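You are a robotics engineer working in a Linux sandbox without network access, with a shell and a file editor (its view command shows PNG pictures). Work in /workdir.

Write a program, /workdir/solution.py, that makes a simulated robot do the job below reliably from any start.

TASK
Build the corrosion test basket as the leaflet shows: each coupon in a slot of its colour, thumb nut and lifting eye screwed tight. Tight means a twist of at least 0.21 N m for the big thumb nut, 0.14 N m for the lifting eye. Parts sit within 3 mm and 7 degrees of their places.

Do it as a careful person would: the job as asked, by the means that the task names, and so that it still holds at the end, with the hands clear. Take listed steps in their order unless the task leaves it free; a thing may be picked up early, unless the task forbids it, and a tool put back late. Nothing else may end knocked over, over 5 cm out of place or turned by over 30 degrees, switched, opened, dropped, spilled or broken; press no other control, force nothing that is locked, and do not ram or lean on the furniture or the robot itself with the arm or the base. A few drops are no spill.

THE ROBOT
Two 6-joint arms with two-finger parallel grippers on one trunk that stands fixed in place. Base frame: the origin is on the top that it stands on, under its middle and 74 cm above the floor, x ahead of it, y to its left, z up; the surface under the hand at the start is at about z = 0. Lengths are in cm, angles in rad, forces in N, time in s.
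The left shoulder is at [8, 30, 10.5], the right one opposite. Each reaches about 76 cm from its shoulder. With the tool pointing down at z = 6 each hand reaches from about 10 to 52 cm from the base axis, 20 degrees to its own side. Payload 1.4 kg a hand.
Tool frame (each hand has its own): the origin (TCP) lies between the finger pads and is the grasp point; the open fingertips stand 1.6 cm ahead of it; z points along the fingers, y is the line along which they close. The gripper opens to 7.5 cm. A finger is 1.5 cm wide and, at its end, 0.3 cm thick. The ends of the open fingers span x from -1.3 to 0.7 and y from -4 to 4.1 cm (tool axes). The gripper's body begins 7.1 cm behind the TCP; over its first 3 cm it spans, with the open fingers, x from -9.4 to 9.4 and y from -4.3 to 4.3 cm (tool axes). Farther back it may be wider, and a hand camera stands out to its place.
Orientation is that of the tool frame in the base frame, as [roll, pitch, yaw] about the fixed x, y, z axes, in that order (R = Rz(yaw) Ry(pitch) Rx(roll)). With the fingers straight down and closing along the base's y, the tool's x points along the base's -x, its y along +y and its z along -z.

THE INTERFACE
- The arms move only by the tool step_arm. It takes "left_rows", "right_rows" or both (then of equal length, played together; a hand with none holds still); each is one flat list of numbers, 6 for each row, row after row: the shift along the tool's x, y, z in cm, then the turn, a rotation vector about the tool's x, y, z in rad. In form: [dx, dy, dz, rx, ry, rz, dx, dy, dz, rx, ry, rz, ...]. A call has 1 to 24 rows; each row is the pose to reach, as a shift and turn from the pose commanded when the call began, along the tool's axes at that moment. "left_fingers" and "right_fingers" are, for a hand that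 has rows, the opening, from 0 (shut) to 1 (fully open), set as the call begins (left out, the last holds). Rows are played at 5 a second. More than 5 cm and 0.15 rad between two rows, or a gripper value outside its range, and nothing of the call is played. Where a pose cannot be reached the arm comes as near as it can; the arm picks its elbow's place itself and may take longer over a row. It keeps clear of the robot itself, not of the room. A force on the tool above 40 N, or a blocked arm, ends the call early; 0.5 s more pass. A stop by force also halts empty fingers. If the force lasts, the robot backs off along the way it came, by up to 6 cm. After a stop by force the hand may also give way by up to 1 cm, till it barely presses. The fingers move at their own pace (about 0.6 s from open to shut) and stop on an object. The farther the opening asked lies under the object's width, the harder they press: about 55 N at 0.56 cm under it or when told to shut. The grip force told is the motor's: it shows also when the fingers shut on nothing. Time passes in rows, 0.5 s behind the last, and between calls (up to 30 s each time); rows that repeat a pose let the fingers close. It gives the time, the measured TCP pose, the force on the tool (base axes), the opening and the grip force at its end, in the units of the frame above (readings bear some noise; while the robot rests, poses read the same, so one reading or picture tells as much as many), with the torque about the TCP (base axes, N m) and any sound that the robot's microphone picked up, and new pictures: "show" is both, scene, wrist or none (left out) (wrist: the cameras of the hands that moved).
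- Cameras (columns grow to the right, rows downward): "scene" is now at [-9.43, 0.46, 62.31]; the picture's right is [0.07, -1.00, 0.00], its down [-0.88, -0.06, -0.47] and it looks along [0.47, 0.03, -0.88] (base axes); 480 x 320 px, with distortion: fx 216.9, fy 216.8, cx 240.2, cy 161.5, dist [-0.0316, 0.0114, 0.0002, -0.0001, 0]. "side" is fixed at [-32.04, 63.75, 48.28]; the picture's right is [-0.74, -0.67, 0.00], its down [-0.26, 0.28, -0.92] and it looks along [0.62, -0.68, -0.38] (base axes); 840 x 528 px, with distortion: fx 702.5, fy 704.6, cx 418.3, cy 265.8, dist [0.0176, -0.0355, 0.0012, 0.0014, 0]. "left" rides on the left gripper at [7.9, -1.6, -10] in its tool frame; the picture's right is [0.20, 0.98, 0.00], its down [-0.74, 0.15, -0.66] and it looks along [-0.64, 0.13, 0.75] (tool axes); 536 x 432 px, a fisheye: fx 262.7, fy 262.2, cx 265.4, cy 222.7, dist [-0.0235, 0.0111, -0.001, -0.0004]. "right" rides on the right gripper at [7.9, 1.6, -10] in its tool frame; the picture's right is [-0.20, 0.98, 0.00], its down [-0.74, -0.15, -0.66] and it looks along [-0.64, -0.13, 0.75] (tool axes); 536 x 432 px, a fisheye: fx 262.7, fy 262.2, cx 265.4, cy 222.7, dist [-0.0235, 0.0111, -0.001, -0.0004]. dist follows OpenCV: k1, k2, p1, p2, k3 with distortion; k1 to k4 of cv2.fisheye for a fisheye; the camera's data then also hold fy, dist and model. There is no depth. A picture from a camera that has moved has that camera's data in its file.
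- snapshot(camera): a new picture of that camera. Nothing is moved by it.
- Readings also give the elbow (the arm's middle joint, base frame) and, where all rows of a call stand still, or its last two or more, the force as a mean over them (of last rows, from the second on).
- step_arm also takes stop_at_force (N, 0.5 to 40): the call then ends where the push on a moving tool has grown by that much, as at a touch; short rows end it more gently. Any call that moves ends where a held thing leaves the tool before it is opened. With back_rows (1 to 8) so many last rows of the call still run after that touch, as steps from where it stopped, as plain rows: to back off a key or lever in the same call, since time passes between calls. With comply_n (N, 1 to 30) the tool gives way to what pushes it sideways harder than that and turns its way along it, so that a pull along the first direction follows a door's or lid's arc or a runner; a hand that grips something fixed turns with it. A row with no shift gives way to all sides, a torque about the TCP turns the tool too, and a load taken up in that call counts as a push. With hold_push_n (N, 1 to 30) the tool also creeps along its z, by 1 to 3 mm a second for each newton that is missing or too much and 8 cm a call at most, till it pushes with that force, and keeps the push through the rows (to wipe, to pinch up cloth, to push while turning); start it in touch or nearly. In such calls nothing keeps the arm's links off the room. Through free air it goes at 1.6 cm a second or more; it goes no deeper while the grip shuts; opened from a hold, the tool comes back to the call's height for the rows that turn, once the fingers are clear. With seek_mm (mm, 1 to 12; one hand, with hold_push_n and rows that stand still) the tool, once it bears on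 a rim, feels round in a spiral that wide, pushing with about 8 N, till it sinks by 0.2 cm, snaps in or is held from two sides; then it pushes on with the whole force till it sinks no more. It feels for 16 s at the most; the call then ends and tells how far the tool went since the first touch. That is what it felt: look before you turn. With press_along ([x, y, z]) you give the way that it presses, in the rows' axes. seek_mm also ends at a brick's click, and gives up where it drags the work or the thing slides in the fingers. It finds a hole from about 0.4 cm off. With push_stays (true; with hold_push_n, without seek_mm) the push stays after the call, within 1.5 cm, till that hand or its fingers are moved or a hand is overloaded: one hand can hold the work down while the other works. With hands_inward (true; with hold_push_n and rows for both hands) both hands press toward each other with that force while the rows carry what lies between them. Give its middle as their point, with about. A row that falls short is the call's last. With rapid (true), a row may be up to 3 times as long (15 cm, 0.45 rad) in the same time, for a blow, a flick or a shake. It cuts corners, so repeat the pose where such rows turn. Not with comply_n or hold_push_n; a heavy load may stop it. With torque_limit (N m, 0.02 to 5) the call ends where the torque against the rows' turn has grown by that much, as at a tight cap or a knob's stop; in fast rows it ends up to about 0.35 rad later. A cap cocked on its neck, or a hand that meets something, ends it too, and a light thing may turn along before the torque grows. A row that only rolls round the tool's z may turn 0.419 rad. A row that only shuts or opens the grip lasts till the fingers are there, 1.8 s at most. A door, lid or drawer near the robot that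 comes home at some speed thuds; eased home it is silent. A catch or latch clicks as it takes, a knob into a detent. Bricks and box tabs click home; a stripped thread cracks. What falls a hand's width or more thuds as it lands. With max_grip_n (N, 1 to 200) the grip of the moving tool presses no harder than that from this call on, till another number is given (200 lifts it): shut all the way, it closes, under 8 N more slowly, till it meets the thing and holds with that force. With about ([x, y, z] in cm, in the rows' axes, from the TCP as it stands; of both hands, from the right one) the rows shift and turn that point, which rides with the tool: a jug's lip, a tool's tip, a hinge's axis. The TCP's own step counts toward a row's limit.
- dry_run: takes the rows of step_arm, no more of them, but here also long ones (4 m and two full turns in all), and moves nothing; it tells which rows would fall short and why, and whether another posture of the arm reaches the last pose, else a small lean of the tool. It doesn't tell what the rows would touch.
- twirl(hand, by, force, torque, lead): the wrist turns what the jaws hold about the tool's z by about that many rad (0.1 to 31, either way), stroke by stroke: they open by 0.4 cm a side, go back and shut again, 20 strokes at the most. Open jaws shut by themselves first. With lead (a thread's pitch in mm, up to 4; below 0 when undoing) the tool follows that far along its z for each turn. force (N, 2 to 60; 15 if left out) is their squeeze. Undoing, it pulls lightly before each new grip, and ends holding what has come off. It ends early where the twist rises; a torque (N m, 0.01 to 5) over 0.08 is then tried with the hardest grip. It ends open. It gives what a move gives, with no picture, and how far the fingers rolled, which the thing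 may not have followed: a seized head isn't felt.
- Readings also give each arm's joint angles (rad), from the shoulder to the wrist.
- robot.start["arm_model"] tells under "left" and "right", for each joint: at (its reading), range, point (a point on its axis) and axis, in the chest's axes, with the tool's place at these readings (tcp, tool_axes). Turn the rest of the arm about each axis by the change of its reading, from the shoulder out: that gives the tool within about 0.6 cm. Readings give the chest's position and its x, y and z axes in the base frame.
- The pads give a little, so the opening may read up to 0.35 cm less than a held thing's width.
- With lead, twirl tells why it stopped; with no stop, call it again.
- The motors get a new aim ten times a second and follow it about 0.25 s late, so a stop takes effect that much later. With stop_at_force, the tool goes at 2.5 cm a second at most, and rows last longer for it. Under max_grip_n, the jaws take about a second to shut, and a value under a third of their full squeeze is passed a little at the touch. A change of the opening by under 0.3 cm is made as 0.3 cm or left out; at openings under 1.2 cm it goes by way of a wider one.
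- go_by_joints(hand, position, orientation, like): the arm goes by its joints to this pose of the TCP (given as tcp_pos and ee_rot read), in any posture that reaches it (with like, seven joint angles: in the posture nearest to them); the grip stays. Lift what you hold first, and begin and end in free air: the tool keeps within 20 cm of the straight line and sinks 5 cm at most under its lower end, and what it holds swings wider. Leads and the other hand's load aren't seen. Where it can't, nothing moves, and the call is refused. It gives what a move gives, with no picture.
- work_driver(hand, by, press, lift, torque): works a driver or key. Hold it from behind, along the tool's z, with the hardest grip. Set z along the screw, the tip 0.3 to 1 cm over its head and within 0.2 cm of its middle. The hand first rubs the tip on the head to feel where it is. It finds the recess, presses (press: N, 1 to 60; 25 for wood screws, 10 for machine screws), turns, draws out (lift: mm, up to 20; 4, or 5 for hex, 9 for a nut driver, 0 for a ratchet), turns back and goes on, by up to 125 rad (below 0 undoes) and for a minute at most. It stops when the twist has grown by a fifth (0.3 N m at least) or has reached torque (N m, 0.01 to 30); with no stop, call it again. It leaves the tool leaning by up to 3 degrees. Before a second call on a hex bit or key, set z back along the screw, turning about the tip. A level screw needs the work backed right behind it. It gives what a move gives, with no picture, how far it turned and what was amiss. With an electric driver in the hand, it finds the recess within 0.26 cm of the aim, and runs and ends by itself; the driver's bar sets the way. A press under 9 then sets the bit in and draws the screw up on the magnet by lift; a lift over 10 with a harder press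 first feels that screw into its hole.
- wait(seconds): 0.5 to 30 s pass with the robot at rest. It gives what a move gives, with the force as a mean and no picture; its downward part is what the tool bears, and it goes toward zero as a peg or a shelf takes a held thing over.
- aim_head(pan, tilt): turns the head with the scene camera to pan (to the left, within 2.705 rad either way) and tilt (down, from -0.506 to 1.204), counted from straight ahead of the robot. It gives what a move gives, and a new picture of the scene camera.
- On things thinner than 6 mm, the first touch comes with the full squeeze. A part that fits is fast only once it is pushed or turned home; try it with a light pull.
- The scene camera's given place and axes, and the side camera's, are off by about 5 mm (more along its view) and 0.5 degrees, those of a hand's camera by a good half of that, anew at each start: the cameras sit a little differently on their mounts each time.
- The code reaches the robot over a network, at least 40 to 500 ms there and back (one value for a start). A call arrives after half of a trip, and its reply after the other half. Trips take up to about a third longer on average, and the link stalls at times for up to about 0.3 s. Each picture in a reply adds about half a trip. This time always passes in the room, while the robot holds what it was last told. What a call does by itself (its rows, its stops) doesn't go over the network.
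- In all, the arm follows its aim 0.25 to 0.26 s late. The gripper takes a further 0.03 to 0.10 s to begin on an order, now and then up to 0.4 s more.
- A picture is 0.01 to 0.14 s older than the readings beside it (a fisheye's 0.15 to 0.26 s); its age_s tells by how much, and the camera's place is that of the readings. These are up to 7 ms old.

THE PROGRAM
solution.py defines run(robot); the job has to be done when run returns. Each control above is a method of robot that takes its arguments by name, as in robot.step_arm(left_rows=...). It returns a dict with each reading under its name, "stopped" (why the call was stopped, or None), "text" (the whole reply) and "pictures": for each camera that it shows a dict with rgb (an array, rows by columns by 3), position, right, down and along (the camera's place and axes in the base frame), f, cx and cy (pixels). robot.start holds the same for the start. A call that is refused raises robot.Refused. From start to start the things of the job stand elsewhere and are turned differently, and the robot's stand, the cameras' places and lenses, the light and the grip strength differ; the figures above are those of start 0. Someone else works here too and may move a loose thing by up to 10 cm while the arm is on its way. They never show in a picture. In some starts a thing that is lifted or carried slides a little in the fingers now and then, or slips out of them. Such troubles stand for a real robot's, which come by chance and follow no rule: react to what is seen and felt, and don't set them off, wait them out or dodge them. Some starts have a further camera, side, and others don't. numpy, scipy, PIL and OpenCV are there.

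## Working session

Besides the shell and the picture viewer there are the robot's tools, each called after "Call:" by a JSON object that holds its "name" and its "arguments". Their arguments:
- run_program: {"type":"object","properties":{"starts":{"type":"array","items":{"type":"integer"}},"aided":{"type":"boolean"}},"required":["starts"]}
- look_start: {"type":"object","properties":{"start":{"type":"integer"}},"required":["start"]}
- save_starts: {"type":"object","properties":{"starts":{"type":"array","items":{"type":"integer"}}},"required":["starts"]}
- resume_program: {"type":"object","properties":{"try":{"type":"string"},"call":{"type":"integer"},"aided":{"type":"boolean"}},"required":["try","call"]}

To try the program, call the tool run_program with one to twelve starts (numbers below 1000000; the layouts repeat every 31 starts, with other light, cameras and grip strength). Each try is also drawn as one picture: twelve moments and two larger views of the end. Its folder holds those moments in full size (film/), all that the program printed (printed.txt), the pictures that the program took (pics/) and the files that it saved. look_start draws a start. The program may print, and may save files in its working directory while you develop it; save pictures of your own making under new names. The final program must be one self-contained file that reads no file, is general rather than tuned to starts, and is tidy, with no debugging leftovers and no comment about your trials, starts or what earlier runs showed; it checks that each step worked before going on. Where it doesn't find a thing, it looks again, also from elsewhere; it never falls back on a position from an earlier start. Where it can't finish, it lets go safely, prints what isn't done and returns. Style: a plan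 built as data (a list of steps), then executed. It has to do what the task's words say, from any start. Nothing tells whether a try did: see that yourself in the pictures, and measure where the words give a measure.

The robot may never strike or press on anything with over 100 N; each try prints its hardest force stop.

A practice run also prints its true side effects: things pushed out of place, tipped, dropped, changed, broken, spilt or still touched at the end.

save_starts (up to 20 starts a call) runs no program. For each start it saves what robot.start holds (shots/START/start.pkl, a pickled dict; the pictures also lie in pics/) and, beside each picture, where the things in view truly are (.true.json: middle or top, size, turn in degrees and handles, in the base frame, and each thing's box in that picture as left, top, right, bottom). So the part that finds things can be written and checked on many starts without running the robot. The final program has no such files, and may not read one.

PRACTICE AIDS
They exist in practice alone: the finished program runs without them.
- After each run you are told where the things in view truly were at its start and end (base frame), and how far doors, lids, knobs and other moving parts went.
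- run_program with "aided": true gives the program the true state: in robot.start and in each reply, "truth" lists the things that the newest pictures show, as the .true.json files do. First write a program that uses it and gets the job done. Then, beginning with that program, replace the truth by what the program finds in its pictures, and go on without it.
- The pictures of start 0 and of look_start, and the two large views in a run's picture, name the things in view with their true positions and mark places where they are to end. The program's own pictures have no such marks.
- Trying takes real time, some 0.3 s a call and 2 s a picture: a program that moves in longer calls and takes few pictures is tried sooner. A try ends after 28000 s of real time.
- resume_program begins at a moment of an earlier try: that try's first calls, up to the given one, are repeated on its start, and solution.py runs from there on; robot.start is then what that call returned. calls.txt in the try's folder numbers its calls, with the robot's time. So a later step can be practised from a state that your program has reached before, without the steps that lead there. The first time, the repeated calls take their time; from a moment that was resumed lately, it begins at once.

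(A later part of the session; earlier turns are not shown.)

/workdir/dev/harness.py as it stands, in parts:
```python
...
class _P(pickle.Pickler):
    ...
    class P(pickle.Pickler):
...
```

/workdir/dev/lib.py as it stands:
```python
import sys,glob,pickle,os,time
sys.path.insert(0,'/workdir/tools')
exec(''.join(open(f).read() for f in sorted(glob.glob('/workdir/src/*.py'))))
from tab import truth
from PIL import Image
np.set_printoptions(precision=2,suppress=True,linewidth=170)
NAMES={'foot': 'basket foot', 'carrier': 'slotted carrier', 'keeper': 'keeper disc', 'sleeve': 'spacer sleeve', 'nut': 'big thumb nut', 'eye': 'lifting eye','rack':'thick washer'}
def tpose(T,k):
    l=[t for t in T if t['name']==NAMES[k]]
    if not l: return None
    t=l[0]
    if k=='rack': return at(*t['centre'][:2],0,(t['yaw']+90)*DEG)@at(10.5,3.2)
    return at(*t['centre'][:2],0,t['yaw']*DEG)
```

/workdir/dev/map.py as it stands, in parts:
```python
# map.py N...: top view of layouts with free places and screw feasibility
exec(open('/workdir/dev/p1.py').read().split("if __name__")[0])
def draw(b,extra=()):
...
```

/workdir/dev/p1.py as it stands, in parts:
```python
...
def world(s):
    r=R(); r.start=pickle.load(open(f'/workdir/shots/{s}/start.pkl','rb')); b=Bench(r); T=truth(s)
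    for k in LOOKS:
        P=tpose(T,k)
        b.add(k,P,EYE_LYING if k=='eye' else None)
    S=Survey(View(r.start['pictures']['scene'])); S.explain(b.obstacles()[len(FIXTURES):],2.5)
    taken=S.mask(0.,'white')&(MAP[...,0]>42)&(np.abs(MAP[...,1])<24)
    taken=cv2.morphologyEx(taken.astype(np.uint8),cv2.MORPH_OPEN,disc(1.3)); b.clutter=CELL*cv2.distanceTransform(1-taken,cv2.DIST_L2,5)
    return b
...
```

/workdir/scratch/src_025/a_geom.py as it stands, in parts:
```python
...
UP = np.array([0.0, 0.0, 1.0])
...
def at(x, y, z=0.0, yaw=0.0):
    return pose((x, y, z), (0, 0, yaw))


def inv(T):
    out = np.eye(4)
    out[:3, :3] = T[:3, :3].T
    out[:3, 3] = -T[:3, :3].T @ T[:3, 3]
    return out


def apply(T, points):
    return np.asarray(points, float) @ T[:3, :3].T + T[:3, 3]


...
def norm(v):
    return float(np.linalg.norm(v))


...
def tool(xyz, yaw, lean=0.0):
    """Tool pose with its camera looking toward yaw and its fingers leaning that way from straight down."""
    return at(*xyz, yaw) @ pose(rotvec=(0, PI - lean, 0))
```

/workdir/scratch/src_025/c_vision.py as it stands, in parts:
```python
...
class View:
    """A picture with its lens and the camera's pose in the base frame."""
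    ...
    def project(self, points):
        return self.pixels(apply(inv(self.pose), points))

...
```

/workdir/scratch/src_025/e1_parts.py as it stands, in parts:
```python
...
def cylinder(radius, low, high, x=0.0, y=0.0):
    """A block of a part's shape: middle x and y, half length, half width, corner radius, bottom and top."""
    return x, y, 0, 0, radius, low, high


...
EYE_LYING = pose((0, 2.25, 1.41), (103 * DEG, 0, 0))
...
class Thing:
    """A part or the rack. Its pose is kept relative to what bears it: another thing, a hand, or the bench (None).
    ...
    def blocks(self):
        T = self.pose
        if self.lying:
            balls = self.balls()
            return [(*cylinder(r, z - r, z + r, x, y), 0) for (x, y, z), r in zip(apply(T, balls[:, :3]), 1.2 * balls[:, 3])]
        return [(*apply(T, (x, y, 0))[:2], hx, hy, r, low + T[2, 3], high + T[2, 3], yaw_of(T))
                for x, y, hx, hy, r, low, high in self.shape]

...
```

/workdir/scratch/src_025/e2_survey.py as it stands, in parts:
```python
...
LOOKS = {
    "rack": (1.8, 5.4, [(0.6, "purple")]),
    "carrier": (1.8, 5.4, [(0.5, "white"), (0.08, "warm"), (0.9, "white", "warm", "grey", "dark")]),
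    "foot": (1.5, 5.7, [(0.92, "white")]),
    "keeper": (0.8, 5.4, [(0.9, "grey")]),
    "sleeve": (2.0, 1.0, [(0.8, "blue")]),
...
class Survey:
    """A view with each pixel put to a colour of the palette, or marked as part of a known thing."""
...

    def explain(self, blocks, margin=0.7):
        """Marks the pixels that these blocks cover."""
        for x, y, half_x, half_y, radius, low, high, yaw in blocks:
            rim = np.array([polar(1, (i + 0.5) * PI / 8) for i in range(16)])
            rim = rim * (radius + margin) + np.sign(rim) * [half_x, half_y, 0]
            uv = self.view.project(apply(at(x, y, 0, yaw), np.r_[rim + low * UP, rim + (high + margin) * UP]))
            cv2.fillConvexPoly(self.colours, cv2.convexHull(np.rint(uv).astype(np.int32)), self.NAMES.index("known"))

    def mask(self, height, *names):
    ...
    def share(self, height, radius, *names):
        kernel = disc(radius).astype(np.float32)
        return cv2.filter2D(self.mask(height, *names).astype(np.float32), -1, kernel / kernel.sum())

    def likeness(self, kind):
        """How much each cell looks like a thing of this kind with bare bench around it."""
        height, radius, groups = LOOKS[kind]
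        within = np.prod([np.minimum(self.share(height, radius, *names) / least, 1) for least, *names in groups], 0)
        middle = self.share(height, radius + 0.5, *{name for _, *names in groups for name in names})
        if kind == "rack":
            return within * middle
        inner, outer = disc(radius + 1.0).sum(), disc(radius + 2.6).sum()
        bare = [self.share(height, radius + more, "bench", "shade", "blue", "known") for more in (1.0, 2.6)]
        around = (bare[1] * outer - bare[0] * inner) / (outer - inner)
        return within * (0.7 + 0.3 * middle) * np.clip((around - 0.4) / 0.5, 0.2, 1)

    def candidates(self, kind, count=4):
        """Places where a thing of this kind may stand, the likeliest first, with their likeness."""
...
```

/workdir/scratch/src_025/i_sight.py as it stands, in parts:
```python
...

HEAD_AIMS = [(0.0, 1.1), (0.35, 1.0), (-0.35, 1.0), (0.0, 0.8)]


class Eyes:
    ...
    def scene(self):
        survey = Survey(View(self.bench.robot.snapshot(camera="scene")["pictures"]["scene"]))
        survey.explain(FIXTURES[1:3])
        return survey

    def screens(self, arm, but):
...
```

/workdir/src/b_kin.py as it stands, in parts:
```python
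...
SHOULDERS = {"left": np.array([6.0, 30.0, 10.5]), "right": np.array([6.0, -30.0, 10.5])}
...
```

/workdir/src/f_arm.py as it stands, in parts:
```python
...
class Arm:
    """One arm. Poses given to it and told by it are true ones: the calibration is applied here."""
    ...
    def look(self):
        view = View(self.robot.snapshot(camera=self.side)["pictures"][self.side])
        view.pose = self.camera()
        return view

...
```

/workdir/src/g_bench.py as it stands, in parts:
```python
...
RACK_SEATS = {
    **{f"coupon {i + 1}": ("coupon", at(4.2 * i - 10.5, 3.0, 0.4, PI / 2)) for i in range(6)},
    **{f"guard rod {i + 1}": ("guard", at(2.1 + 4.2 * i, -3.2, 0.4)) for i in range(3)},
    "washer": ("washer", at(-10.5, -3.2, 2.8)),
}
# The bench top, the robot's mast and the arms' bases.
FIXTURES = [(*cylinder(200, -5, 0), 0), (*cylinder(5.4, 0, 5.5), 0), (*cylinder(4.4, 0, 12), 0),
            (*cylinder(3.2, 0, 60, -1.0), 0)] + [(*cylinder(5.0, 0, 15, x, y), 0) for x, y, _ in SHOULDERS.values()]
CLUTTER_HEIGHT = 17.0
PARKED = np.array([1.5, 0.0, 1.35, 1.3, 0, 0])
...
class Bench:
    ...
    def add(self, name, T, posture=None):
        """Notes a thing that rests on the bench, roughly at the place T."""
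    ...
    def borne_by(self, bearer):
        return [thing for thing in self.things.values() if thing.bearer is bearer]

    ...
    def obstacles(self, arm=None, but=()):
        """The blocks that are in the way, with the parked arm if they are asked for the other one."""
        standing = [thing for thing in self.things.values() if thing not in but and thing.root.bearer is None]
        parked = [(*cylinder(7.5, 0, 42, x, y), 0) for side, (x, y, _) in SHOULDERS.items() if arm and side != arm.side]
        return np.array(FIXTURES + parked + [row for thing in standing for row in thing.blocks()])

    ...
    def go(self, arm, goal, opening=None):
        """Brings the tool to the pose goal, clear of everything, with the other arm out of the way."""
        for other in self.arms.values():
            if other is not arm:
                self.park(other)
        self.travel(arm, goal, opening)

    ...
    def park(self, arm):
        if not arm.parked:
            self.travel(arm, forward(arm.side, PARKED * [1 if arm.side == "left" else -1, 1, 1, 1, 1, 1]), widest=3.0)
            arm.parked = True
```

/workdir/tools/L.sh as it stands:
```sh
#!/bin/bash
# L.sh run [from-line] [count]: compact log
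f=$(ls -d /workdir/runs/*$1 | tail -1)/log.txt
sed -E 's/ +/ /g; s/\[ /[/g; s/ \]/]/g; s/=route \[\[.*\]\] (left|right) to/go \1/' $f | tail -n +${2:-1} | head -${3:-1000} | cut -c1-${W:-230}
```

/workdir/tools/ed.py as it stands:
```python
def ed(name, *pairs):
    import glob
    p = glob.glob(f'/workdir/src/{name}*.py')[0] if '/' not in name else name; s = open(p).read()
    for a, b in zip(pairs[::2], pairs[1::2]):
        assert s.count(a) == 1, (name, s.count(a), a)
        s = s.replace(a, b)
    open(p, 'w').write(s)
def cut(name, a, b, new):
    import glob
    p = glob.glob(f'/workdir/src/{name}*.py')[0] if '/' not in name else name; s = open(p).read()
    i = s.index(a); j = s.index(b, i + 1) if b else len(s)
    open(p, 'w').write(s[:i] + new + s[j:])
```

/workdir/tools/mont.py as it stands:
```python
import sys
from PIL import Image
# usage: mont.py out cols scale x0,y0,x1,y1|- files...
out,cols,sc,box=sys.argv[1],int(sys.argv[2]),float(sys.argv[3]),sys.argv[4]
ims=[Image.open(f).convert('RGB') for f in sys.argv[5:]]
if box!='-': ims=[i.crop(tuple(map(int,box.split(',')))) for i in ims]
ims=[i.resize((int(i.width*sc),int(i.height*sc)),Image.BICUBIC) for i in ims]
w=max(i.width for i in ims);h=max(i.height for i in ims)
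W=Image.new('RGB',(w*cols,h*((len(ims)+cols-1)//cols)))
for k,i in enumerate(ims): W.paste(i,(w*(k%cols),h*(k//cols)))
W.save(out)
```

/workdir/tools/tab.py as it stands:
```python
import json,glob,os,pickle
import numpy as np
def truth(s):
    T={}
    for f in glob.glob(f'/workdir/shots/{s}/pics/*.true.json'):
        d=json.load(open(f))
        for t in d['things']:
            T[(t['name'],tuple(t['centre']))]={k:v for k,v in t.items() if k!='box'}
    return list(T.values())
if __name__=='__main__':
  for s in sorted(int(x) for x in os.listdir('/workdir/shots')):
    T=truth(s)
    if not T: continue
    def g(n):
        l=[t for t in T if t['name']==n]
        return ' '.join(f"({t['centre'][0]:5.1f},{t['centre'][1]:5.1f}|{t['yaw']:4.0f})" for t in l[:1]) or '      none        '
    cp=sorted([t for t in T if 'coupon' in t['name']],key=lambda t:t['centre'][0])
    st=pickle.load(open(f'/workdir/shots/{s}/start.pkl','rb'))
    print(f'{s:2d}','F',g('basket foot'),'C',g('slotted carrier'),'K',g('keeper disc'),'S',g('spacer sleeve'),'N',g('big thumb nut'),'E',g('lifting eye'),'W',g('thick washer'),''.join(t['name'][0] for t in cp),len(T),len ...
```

View /workdir/scratch/a.png

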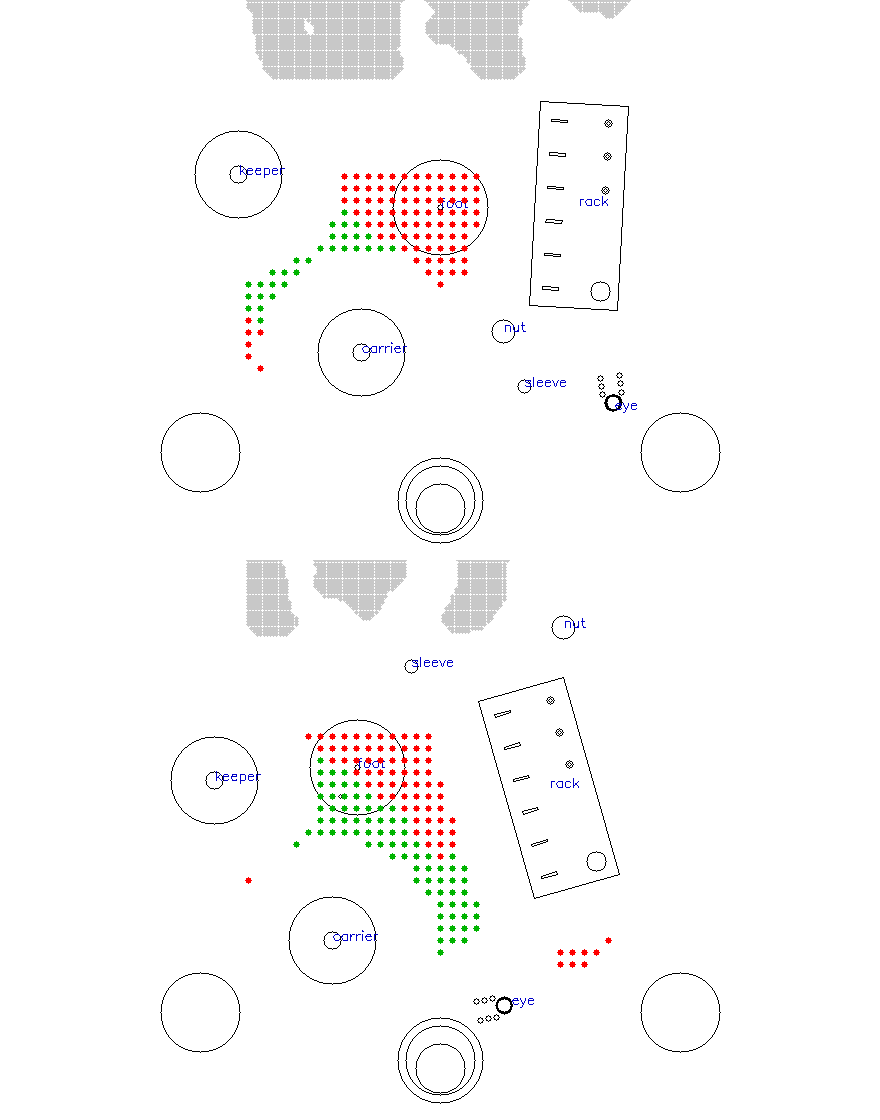

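```bash
cd /workdir; cat dev/s1.py dev/s2.py; ls runs/025_start29/pics | head -20; cat runs/025_start29/pics/*scene*.json | head -c 900; W=200 tools/L.sh 025_start29 | head -70 | grep -v " fit" | cut -c1-160
```

```text
import sys,glob,pickle
sys.path.insert(0,'/workdir/tools')
exec(''.join(open(f).read() for f in sorted(glob.glob('/workdir/src/*.py'))))
from tab import truth
np.set_printoptions(precision=2,suppress=True,linewidth=160)
def feats(view):
    grid=np.stack(np.meshgrid(np.arange(10,50,1.),np.arange(-25,25,1.),[0.]),-1).reshape(-1,3)
    uv=view.project(grid); c=np.log(view.sample(uv[view.inside(uv)]).clip(1)+4)
    blue=c[:,2]-c[:,0]; bench=np.median(c[blue>np.percentile(blue,50)],0)
    L=np.log(view.rgb+4)-bench
    return np.stack([L[...,1],L[...,0]-L[...,2],L[...,1]-L[...,2]],-1),np.exp(bench)
for f in sorted(glob.glob('/workdir/runs/014_*/survey.pkl')):
    d=pickle.load(open(f,'rb')); v=View(d['parked']['scene']); F,b=feats(v); T=d['truth']
    print(f[-20:-11],b)
    def at_(p):
        u,w=v.project(np.array(p,float)).round().astype(int); return F[w,u]
    def ringv(c,r,z): return np.array([at_(np.r_[c[:2],z]+polar(r,a)) for a in np.arange(24)*PI/12])
    for n,r,z in (('basket foot',4,1.2),('keeper disc',3,.8),('slotted carrier',5.1,1.8),('big thumb nut',.8,1),('spacer sleeve',.3,2),('lifting eye',1,1)):
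        if n in T: x=ringv(np.array(T[n][0]['centre']),r,z); print('  ',n,np.median(x,0),x.std(0),end='')
    w=T['thick washer'][0]; R=at(*w['centre'][:2],0,(w['yaw']+90)*DEG)@at(10.5,3.1)
    print('\n   rack',np.median([at_(apply(R,(x,0,2))) for x in range(-11,0)],0),'bench',ringv(np.array([0,0]),13,0)[[0,1,2,3,4,5,-1,-2,-3,-4,-5]].std(0))
for s in (0,5,9,14,22,25,30):
    st=pickle.load(open(f'/workdir/shots/{s}/start.pkl','rb'))
    for cam in ('scene','left','right'):
        v=View(st['pictures'][cam]); 
        try: print(s,cam,feats(v)[1],end=' ')
        except Exception as e: print('-',end=' ')
    print()
exec(open('/workdir/dev/lib.py').read())
cases=[]
for f in sorted(glob.glob('/workdir/runs/014_*/survey.pkl')):
    d=pickle.load(open(f,'rb')); cases.append((f[-13:-11],d['parked']['scene'],[t for l in d['truth'].values() for t in l]))
if len(sys.argv)>1:
  for s in sorted(int(x) for x in os.listdir('/workdir/shots')):
    if truth(s): cases.append((s,pickle.load(open(f'/workdir/shots/{s}/start.pkl','rb'))['pictures']['scene'],truth(s)))
ims=[]
for s,pic,T in cases:
    t0=time.time(); S=Survey(View(pic)); out=f'{s} '; S.explain(FIXTURES[1:3])
    for k in LOOKS:
        c=S.candidates(k); P=tpose(T,k)
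        if P is None: out+=f'| {k} ?'; continue
        e=[norm(x[0][:2,3]-P[:2,3]) for x in c]
        good=[i for i in range(len(c)) if e[i]<2.5]; bad=[c[i][1] for i in range(len(c)) if e[i]>=2.5]
        out+=f'| {k[:2]} '+(f'{"*"*good[0]}{e[good[0]]:.1f} {c[good[0]][1]:.2f}' if good else 'MISS')+f'/{max(bad+[0]):.2f}'
        if k=='rack' and c: out+=f' {wrap(yaw_of(c[0][0])-yaw_of(P))/DEG:.0f}'
        if good:
            things=[Thing(k,k,c[good[0]][0])]
            if k=='eye': things[0].local=things[0].local@pose((0,2.4,1.38),(1.8,0,0))
            if k=='rack': things+=[Thing(n,kk,seat,things[0]) for n,(kk,seat) in RACK_SEATS.items()]
            S.explain([r for t in things for r in t.blocks()])
    print(out)
    if len(ims)<6:
        D=S.clutter()
        im=S.view.rgb[S.pixels_of(0.)[:2]].astype(np.uint8); im[(D>0)&(D<.5)]=(255,0,0); ims.append(cv2.resize(im[::-1,::-1],None,fx=1.5,fy=1.5))
Image.fromarray(np.concatenate([np.concatenate(ims[:3],1),np.concatenate(ims[3:6],1)])).save('/workdir/scratch/a.png')
000_left.json
000_left.png
000_right.json
000_right.png
000_scene.json
000_scene.png
000_side.json
000_side.png
007_scene.json
007_scene.png
008_scene.json
008_scene.png
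012_left.json
012_left.png
015_left.json
015_left.png
017_left.json
017_left.png
020_left.json
020_left.png
{"position": [-9.14, 0.43, 62.57], "right": [0.0623, -0.9981, 0.0], "down": [-0.8623, -0.0538, -0.5035], "along": [0.5025, 0.0314, -0.864], "f": 234.4, "cx": 240.2, "cy": 161.5, "fy": 234.3, "dist": [-0.0316, 0.0114, 0.0002, -0.0001, 0], "model": "radial", "age_s": 0.084}{"position": [-9.52, -0.01, 62.2], "right": [-0.0014, -1.0, 0.0], "down": [-0.8908, 0.0012, -0.4544], "along": [0.4544, -0.0006, -0.8908], "f": 234.4, "cx": 240.2, "cy": 161.5, "fy": 234.3, "dist": [-0.0316, 0.0114, 0.0002, -0.0001, 0], "model": "radial", "age_s": 0.092}{"position": [-9.52, -0.01, 62.2], "right": [-0.0014, -1.0, 0.0], "down": [-0.8908, 0.0012, -0.4544], "along": [0.4544, -0.0006, -0.8908], "f": 234.4, "cx": 240.2, "cy": 161.5, "fy": 234.3, "dist": [-0.0316, 0.0114, 0.0002, -0.0001, 0], "model": "radial", "age_s": 0.085}{"position": [-9.52, -0.01, 62.2], "right": [-0.0014, -1.0, 0.0], "down": [-0.8908, 0.[1 2.0] go left [8.27 61.97 24.86] lean 28
[3 9.1] go right [8.27 -61.97 24.86] lean 28
[4 14.1] survey [rack,carrier,foot,keeper]
[6 15.2] locate keeper
[6 15.2] .look_at keeper [left,right]
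[6 15.2] ..go left [29.68 28.36 15.3] lean 20
[9 22.2] ..=see True left keeper est [35.4 28.17 0.01] yaw -109.0 tilt 0.1 TRUE [34.9, 28.2, 1.2] z0 0.0 yaw 132.0 tilt 0
[9 22.2] locate carrier
[9 22.2] .look_at carrier [left,right]
[9 22.2] ..go left [12.42 17.74 15.9] lean 20
[11 26.4] ..=see True left carrier est [15.75 13.46 0.07] yaw -127.3 tilt 0.3 TRUE [14.9, 13.4, 1.8] z0 0.0 yaw -128.0 tilt 0
[11 26.4] locate foot
[11 26.4] .look_at foot [left,right]
[11 26.4] ..go left [30.94 13.92 18.85] lean 20
[13 29.9] ..=see True left foot est [37.2 10.56 0.05] yaw -120.0 tilt 0.2 TRUE [36.6, 10.3, 7.4] z0 0.0 yaw -120.0 tilt 0
[13 29.9] locate sleeve
[13 29.9] .look_at sleeve [left,right]
[13 29.9] ..go left [44.47 4.79 13.28] lean 20
[15 33.1] ..=see True left sleeve est [49.81 3.74 -0.03] yaw 0.0 tilt 0.0 TRUE [49.2, 3.6, 2.0] z0 0.0 yaw 158.0 tilt 0
[15 33.1] locate rack
[15 33.1] .look_at rack [left,right]
[15 33.1] ..go left [28.31 -4.68 19.09] lean 30
[17 36.3] ..=see True left rack est [34.72 -13.5 0.22] yaw 16.3 tilt 0.4
[17 36.3] locate eye
[17 36.3] .look_at eye [left,right]
[17 36.3] ..go left [8.27 61.97 24.86] lean 28
[19 45.3] ..go right [9.25 -10.14 12.17] lean 20
[22 55.8] ..=see False right eye est [6.4 -4.95 1.41] yaw 0.0 tilt 103.0 TRUE [6.5, -6.7, 0.8] z0 -0.7 yaw -168.0 tilt 104
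[23 55.8] ..go right [8.27 -61.97 24.86] lean 28
[25 67.6] ..go left [13.04 -3.26 10.09] lean 40
[29 79.3] ..=see True left eye est [7.51 -9.11 1.62] yaw -167.3 tilt 103.0 TRUE [6.5, -6.7, 0.8] z0 -0.7 yaw -168.0 tilt 104
[29 79.3] locate nut
[29 79.3] .look_at nut [left,right]
[29 79.3] ..go left [8.91 -17.6 11.93] lean 20
[31 83.3] ..=see False left nut est [8. -21.6 0.] yaw 0.0 tilt 0.0 TRUE [54.1, -15.4, 0.7] z0 0.0 yaw -30.0 tilt 0
[32 83.3] ..go left [12.08 -17.2 11.04] lean 30
[34 85.8] ..=see False left nut est [8. -21.6 0.] yaw 0.0 tilt 0.0 TRUE [54.1, -15.4, 0.7] z0 0.0 yaw -30.0 tilt 0
[35 85.8] .survey [nut] []
[35 85.8] ..go left [8.27 61.97 24.86] lean 28
[39 97.7] .look_at nut [left,right]
[39 97.7] ..go right [8.54 16.8 11.93] lean 20
[42 107.8] ..=see False right nut est [7.6 20.8 0.] yaw 0.0 tilt 0.0 TRUE [54.1, -15.4, 0.7] z0 0.0 yaw -30.0 tilt 0
[43 107.8] ..go right [11.71 16.43 11.04] lean 30
[45 110.5] ..=see False right nut est [7.6 20.8 0.] yaw 0.0 tilt 0.0 TRUE [54.1, -15.4, 0.7] z0 0.0 yaw -30.0 tilt 0
[46 110.5] .survey [nut] [[7.6 20.8]]
[46 110.5] ..go right [8.27 -61.97 24.86] lean 28
```

```bash
cd /workdir; python3 tools/mont.py scratch/a.png 2 1.6 - runs/025_start29/pics/008_scene.png runs/025_start11/pics/008_scene.png runs/025_start18/pics/008_scene.png runs/025_start29/pics/017_left.png; cat tools/tab.py; ls runs/025_start29/pics | sed -n 20,40p | tr '\n' ' '
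```

```text
import json,glob,os,pickle
import numpy as np
def truth(s):
    T={}
    for f in glob.glob(f'/workdir/shots/{s}/pics/*.true.json'):
        d=json.load(open(f))
        for t in d['things']:
            T[(t['name'],tuple(t['centre']))]={k:v for k,v in t.items() if k!='box'}
    return list(T.values())
if __name__=='__main__':
  for s in sorted(int(x) for x in os.listdir('/workdir/shots')):
    T=truth(s)
    if not T: continue
    def g(n):
        l=[t for t in T if t['name']==n]
        return ' '.join(f"({t['centre'][0]:5.1f},{t['centre'][1]:5.1f}|{t['yaw']:4.0f})" for t in l[:1]) or '      none        '
    cp=sorted([t for t in T if 'coupon' in t['name']],key=lambda t:t['centre'][0])
    st=pickle.load(open(f'/workdir/shots/{s}/start.pkl','rb'))
    print(f'{s:2d}','F',g('basket foot'),'C',g('slotted carrier'),'K',g('keeper disc'),'S',g('spacer sleeve'),'N',g('big thumb nut'),'E',g('lifting eye'),'W',g('thick washer'),''.join(t['name'][0] for t in cp),len(T),len(st['pictures']))
020_left.png 022_left.json 022_left.png 030_right.json 030_right.png 031_scene.json 031_scene.png 041_left.json 041_left.png 043_left.json 043_left.png 044_scene.json 044_scene.png 046_left.json 046_left.png 047_scene.json 047_scene.png 052_scene.json 052_scene.png 053_scene.json 053_scene.png 
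```

View /workdir/scratch/a.png

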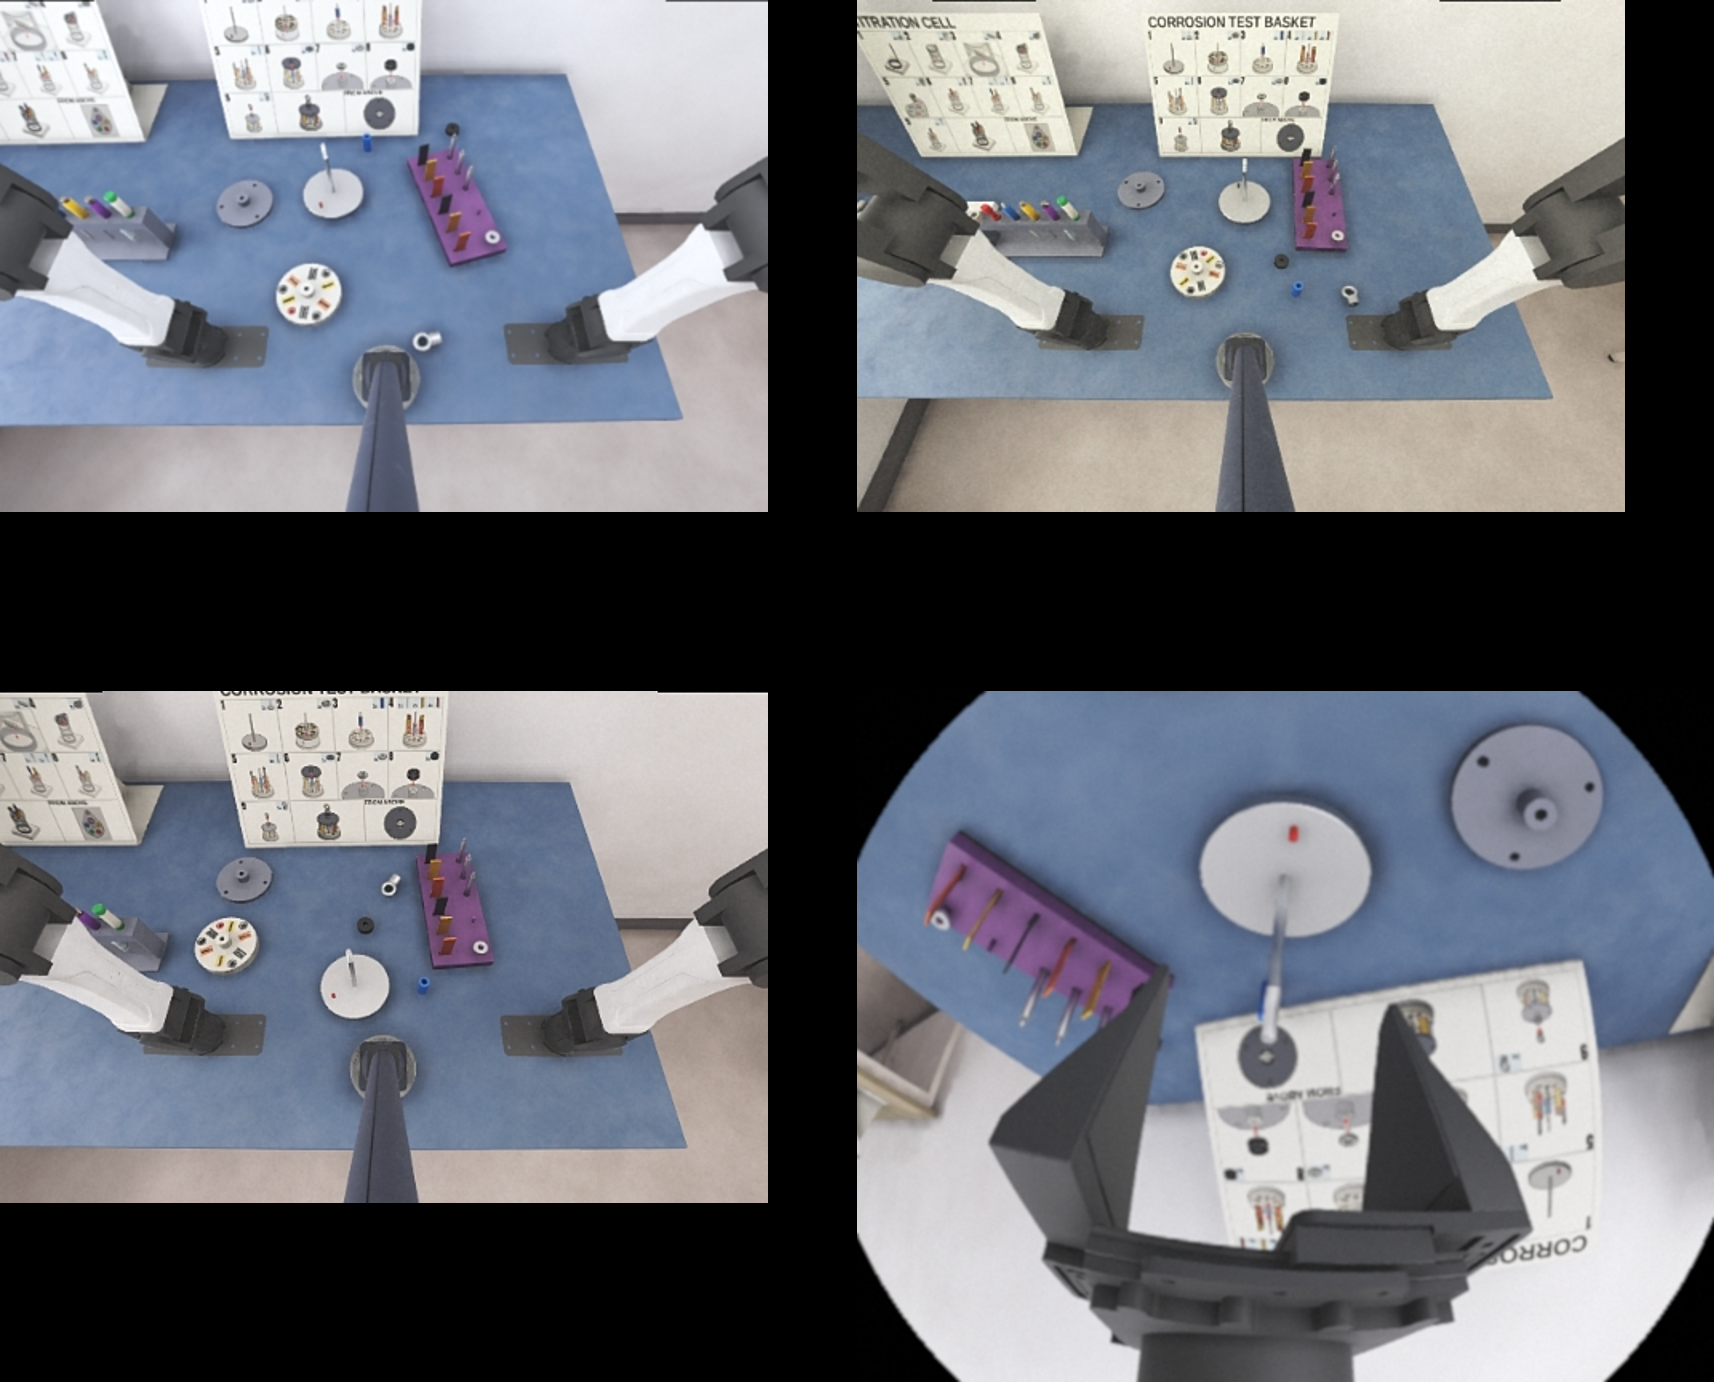

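```bash
cd /workdir; cat > scratch/e4.py <<'EOF'
from ed import *
ed('g_bench', '''# The bench top, the robot's mast and the arms' bases.
FIXTURES = [(*cylinder(200, -5, 0), 0), (*cylinder(5.4, 0, 5.5), 0), (*cylinder(4.4, 0, 12), 0),
            (*cylinder(3.2, 0, 60, -1.0), 0)] + [(*cylinder(5.0, 0, 15, x, y), 0) for x, y, _ in SHOULDERS.values()]
''', '''BENCH_TOP, MAST = (*cylinder(200, -5, 0), 0), (*cylinder(3.2, 0, 60, -1.0), 0)
# The bases of the mast and of the arms.
BASES = [(*cylinder(5.4, 0, 5.5), 0), (*cylinder(4.4, 0, 12), 0)] + [
    row for x, y, _ in SHOULDERS.values() for row in ((*cylinder(5.0, 0, 15, x, y), 0), (x, y, 3.7, 10.1, 0, 0, 0.4, 0))]
''', 'np.array(FIXTURES + parked +', 'np.array([BENCH_TOP, MAST] + BASES + parked +')
ed('e2_survey', '''    def explain(self, blocks, margin=0.7):
        """Marks the pixels that these blocks cover."""
''', '''    def cover(self, points):
        """Marks the pixels that the hull of these points covers."""
        if (apply(inv(self.view.pose), points)[:, 2] > 0).all():
            hull = cv2.convexHull(np.rint(self.view.project(points)).astype(np.int32))
            cv2.fillConvexPoly(self.colours, hull, self.NAMES.index("known"))

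    def explain(self, blocks, margin=0.7):
''', '''            uv = self.view.project(apply(at(x, y, 0, yaw), np.r_[rim + low * UP, rim + (high + margin) * UP]))
            cv2.fillConvexPoly(self.colours, cv2.convexHull(np.rint(uv).astype(np.int32)), self.NAMES.index("known"))
''', '''            self.cover(apply(at(x, y, 0, yaw), np.r_[rim + low * UP, rim + (high + margin) * UP]))
''',
'''        within = np.prod([np.minimum(self.share(height, radius, *names) / least, 1) for least, *names in groups], 0)
''', '''        unknown = np.maximum(1 - self.share(height, radius, "known"), 0.3)
        within = np.prod([np.minimum(self.share(height, radius, *names) / unknown / least, 1) for least, *names in groups], 0)
        within *= 0.3 + 0.7 * unknown
''')
ed('i_sight', '''        survey.explain(FIXTURES[1:3])
        return survey
''', '''        survey.explain(BASES)
        return survey

    def outlooks(self):
        """Surveys of the bench: from the head, then from the hands where they are empty."""
        bench = self.bench
        for arm in bench.arms.values():
            bench.park(arm)
        bench.robot.aim_head(pan=0.0, tilt=1.1)
        yield self.scene()
        for side, x, y in OUTLOOKS:
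            arm = bench.arms[side]
            if not bench.borne_by(arm):
                bench.go(arm, tool((x, y, 0), np.arctan2(*([x, y, 0] - SHOULDERS[side])[::-1][1:]), 0.55) @ at(0, 0, -23), Arm.OPEN)
                survey = Survey(arm.look())
                survey.explain(BASES)
                for way in (1, -1):
                    survey.cover(apply(arm.pose, [(x, way * y, z) for y in (3.4, 6.2) for x, z in ((1, 2), (-1, 2), (1, -7), (-10, -7))]))
                survey.colours[int(0.6 * len(survey.colours)):] = Survey.NAMES.index("known")
                yield survey
''', '''HEAD_AIMS = [(0.0, 1.1), (0.35, 1.0), (-0.35, 1.0), (0.0, 0.8)]
''', '''OUTLOOKS = [("right", 45, -14), ("left", 22, -15), ("left", 45, 14), ("right", 22, 15)]
''')
ed('/workdir/dev/p1.py', 'len(FIXTURES)', 'len(BASES)+2')
EOF
PYTHONPATH=tools python3 scratch/e4.py; cat > dev/s3.py <<'EOF'
exec(open('/workdir/dev/lib.py').read())
import json
def pic(f):
    d=json.load(open(f[:-4]+'.json')); d['rgb']=np.array(Image.open(f).convert('RGB')); return d
seen=set()
for r in sorted(glob.glob('/workdir/runs/*_start*')):
    s=int(r.split('start')[-1]); fs=sorted(glob.glob(r+'/pics/*scene.png'))
    if s in seen or len(fs)<2 or not(r[-12:].lstrip('/s').startswith('014') or int(os.path.basename(r)[:3])>=int(sys.argv[1])): continue
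    seen.add(s); T=truth(s%31 if s%31!=13 else 44)
    S=Survey(View(pic(fs[1]))); out=f'{os.path.basename(r)} '; S.explain(BASES)
    for k in LOOKS:
        c=S.candidates(k); P=tpose(T,k)
        if P is None: out+=f'| {k} ?'; continue
        e=[norm(x[0][:2,3]-P[:2,3]) for x in c]
        good=[i for i in range(len(c)) if e[i]<2.5]; bad=[c[i][1] for i in range(len(c)) if e[i]>=2.5]
        out+=f'| {k[:2]} '+(f'{"*"*good[0]}{e[good[0]]:.1f} {c[good[0]][1]:.2f}' if good else 'MISS')+f'/{max(bad+[0]):.2f}'
        if good:
            things=[Thing(k,k,c[good[0]][0])]
            if k=='eye': things[0].local=things[0].local@EYE_LYING
            if k=='rack': things+=[Thing(n,kk,seat,things[0]) for n,(kk,seat) in RACK_SEATS.items()]
            S.explain([r for t in things for r in t.blocks()])
    print(out)
EOF
python3 dev/s3.py 15
```

```text
014_start40 | ra 0.4 0.82/0.18| ca 0.5 1.00/0.13| fo 0.1 0.97/0.27| ke 0.3 0.98/0.35| sl 0.5 0.95/0.28| nu 0.5 0.86/0.26| ey 0.6 0.89/0.49
014_start41 | ra 0.7 0.84/0.17| ca 0.8 1.00/0.17| fo 0.6 0.96/0.50| ke 0.3 0.90/0.15| sl 0.4 0.89/0.00| nu 0.7 0.89/0.20| ey 1.3 0.90/0.52
014_start47 | ra 1.4 0.83/0.18| ca 0.5 1.00/0.14| fo 0.4 0.96/0.57| ke 0.6 0.97/0.41| sl 0.5 0.91/0.39| nu 0.6 0.87/0.20| ey 1.2 0.92/0.72
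014_start55 | ra 0.7 0.88/0.21| ca 0.9 1.00/0.13| fo 1.0 0.96/0.47| ke 0.9 0.97/0.36| sl 1.6 0.94/0.00| nu 0.8 0.86/0.24| ey 0.6 0.91/0.51
014_start57 | ra 0.8 0.80/0.24| ca 1.1 1.00/0.14| fo 1.1 0.96/0.56| ke 1.4 0.97/0.00| sl 1.7 0.93/0.00| nu 1.4 0.72/0.20| ey 1.2 0.84/0.51
014_start60 | ra 0.3 0.82/0.16| ca 0.2 1.00/0.16| fo 0.5 0.95/0.47| ke 0.7 0.97/0.35| sl 0.6 0.92/0.00| nu 0.7 0.52/0.32| ey 0.3 0.86/0.54
015_start0 | ra 1.2 0.78/0.00| ca 1.0 1.00/0.19| fo 1.1 0.97/0.25| ke 1.6 0.98/0.42| sl 1.3 0.92/0.24| nu 1.1 0.89/0.20| ey 1.2 0.91/0.48
015_start20 | ra 0.1 0.81/0.14| ca 1.9 0.94/0.13| fo 0.3 0.95/0.40| ke 0.3 0.97/0.31| sl 0.2 0.92/0.00| nu 0.1 0.85/0.24| ey 0.2 0.87/0.77
015_start3 | ra 0.4 0.81/0.13| ca 0.4 1.00/0.14| fo 0.3 0.97/0.48| ke 0.2 0.97/0.38| sl 0.5 0.93/0.00| nu 0.3 0.87/0.22| ey 0.4 0.89/0.60
015_start7 | ra 0.5 0.79/0.00| ca 0.4 1.00/0.13| fo 0.2 0.96/0.44| ke 0.5 0.98/0.39| sl 0.3 0.93/0.00| nu 0.6 0.64/0.26| ey 0.2 0.91/0.60
017_start18 | ra 0.4 0.79/0.25| ca 0.1 1.00/0.15| fo 0.3 0.97/0.25| ke 0.4 0.96/0.27| sl 0.1 0.89/0.00| nu 0.2 0.83/0.24| ey 0.2 0.89/0.53
017_start27 | ra 0.6 0.83/0.00| ca 0.5 1.00/0.13| fo 0.4 0.96/0.29| ke 0.6 0.97/0.35| sl 0.4 0.93/0.23| nu 0.4 0.86/0.25| ey 0.6 0.91/0.48
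025_start1 | ra 1.5 0.81/0.00| ca 1.9 0.80/0.16| fo 1.3 0.95/0.44| ke 2.4 0.95/0.33| sl 0.7 0.93/0.28| nu 1.4 0.74/0.26| ey 0.2 0.77/0.54
025_start11 | ra 0.6 0.78/0.00| ca 0.7 1.00/0.20| fo 0.8 0.95/0.46| ke 0.9 0.98/0.38| sl 0.7 0.91/0.00| nu 0.5 0.86/0.23| ey 0.9 0.88/0.62
025_start2 | ra 0.6 0.82/0.00| ca 1.4 0.95/0.13| fo 0.7 0.95/0.47| ke 1.1 0.97/0.34| sl 1.1 0.93/0.00| nu 0.6 0.85/0.26| ey 0.4 0.89/0.57
025_start25 | ra 1.4 0.82/0.00| ca 1.1 1.00/0.15| fo 0.9 0.97/0.51| ke 1.2 0.97/0.33| sl 0.9 0.91/0.00| nu 1.2 0.86/0.31| ey 1.1 0.91/0.58
025_start29 | ra 0.1 0.84/0.14| ca 0.2 1.00/0.00| fo 0.2 0.95/0.48| ke 0.2 0.97/0.34| sl 0.8 0.93/0.00| nu 0.4 0.41/0.29| ey 0.5 0.87/0.58
```

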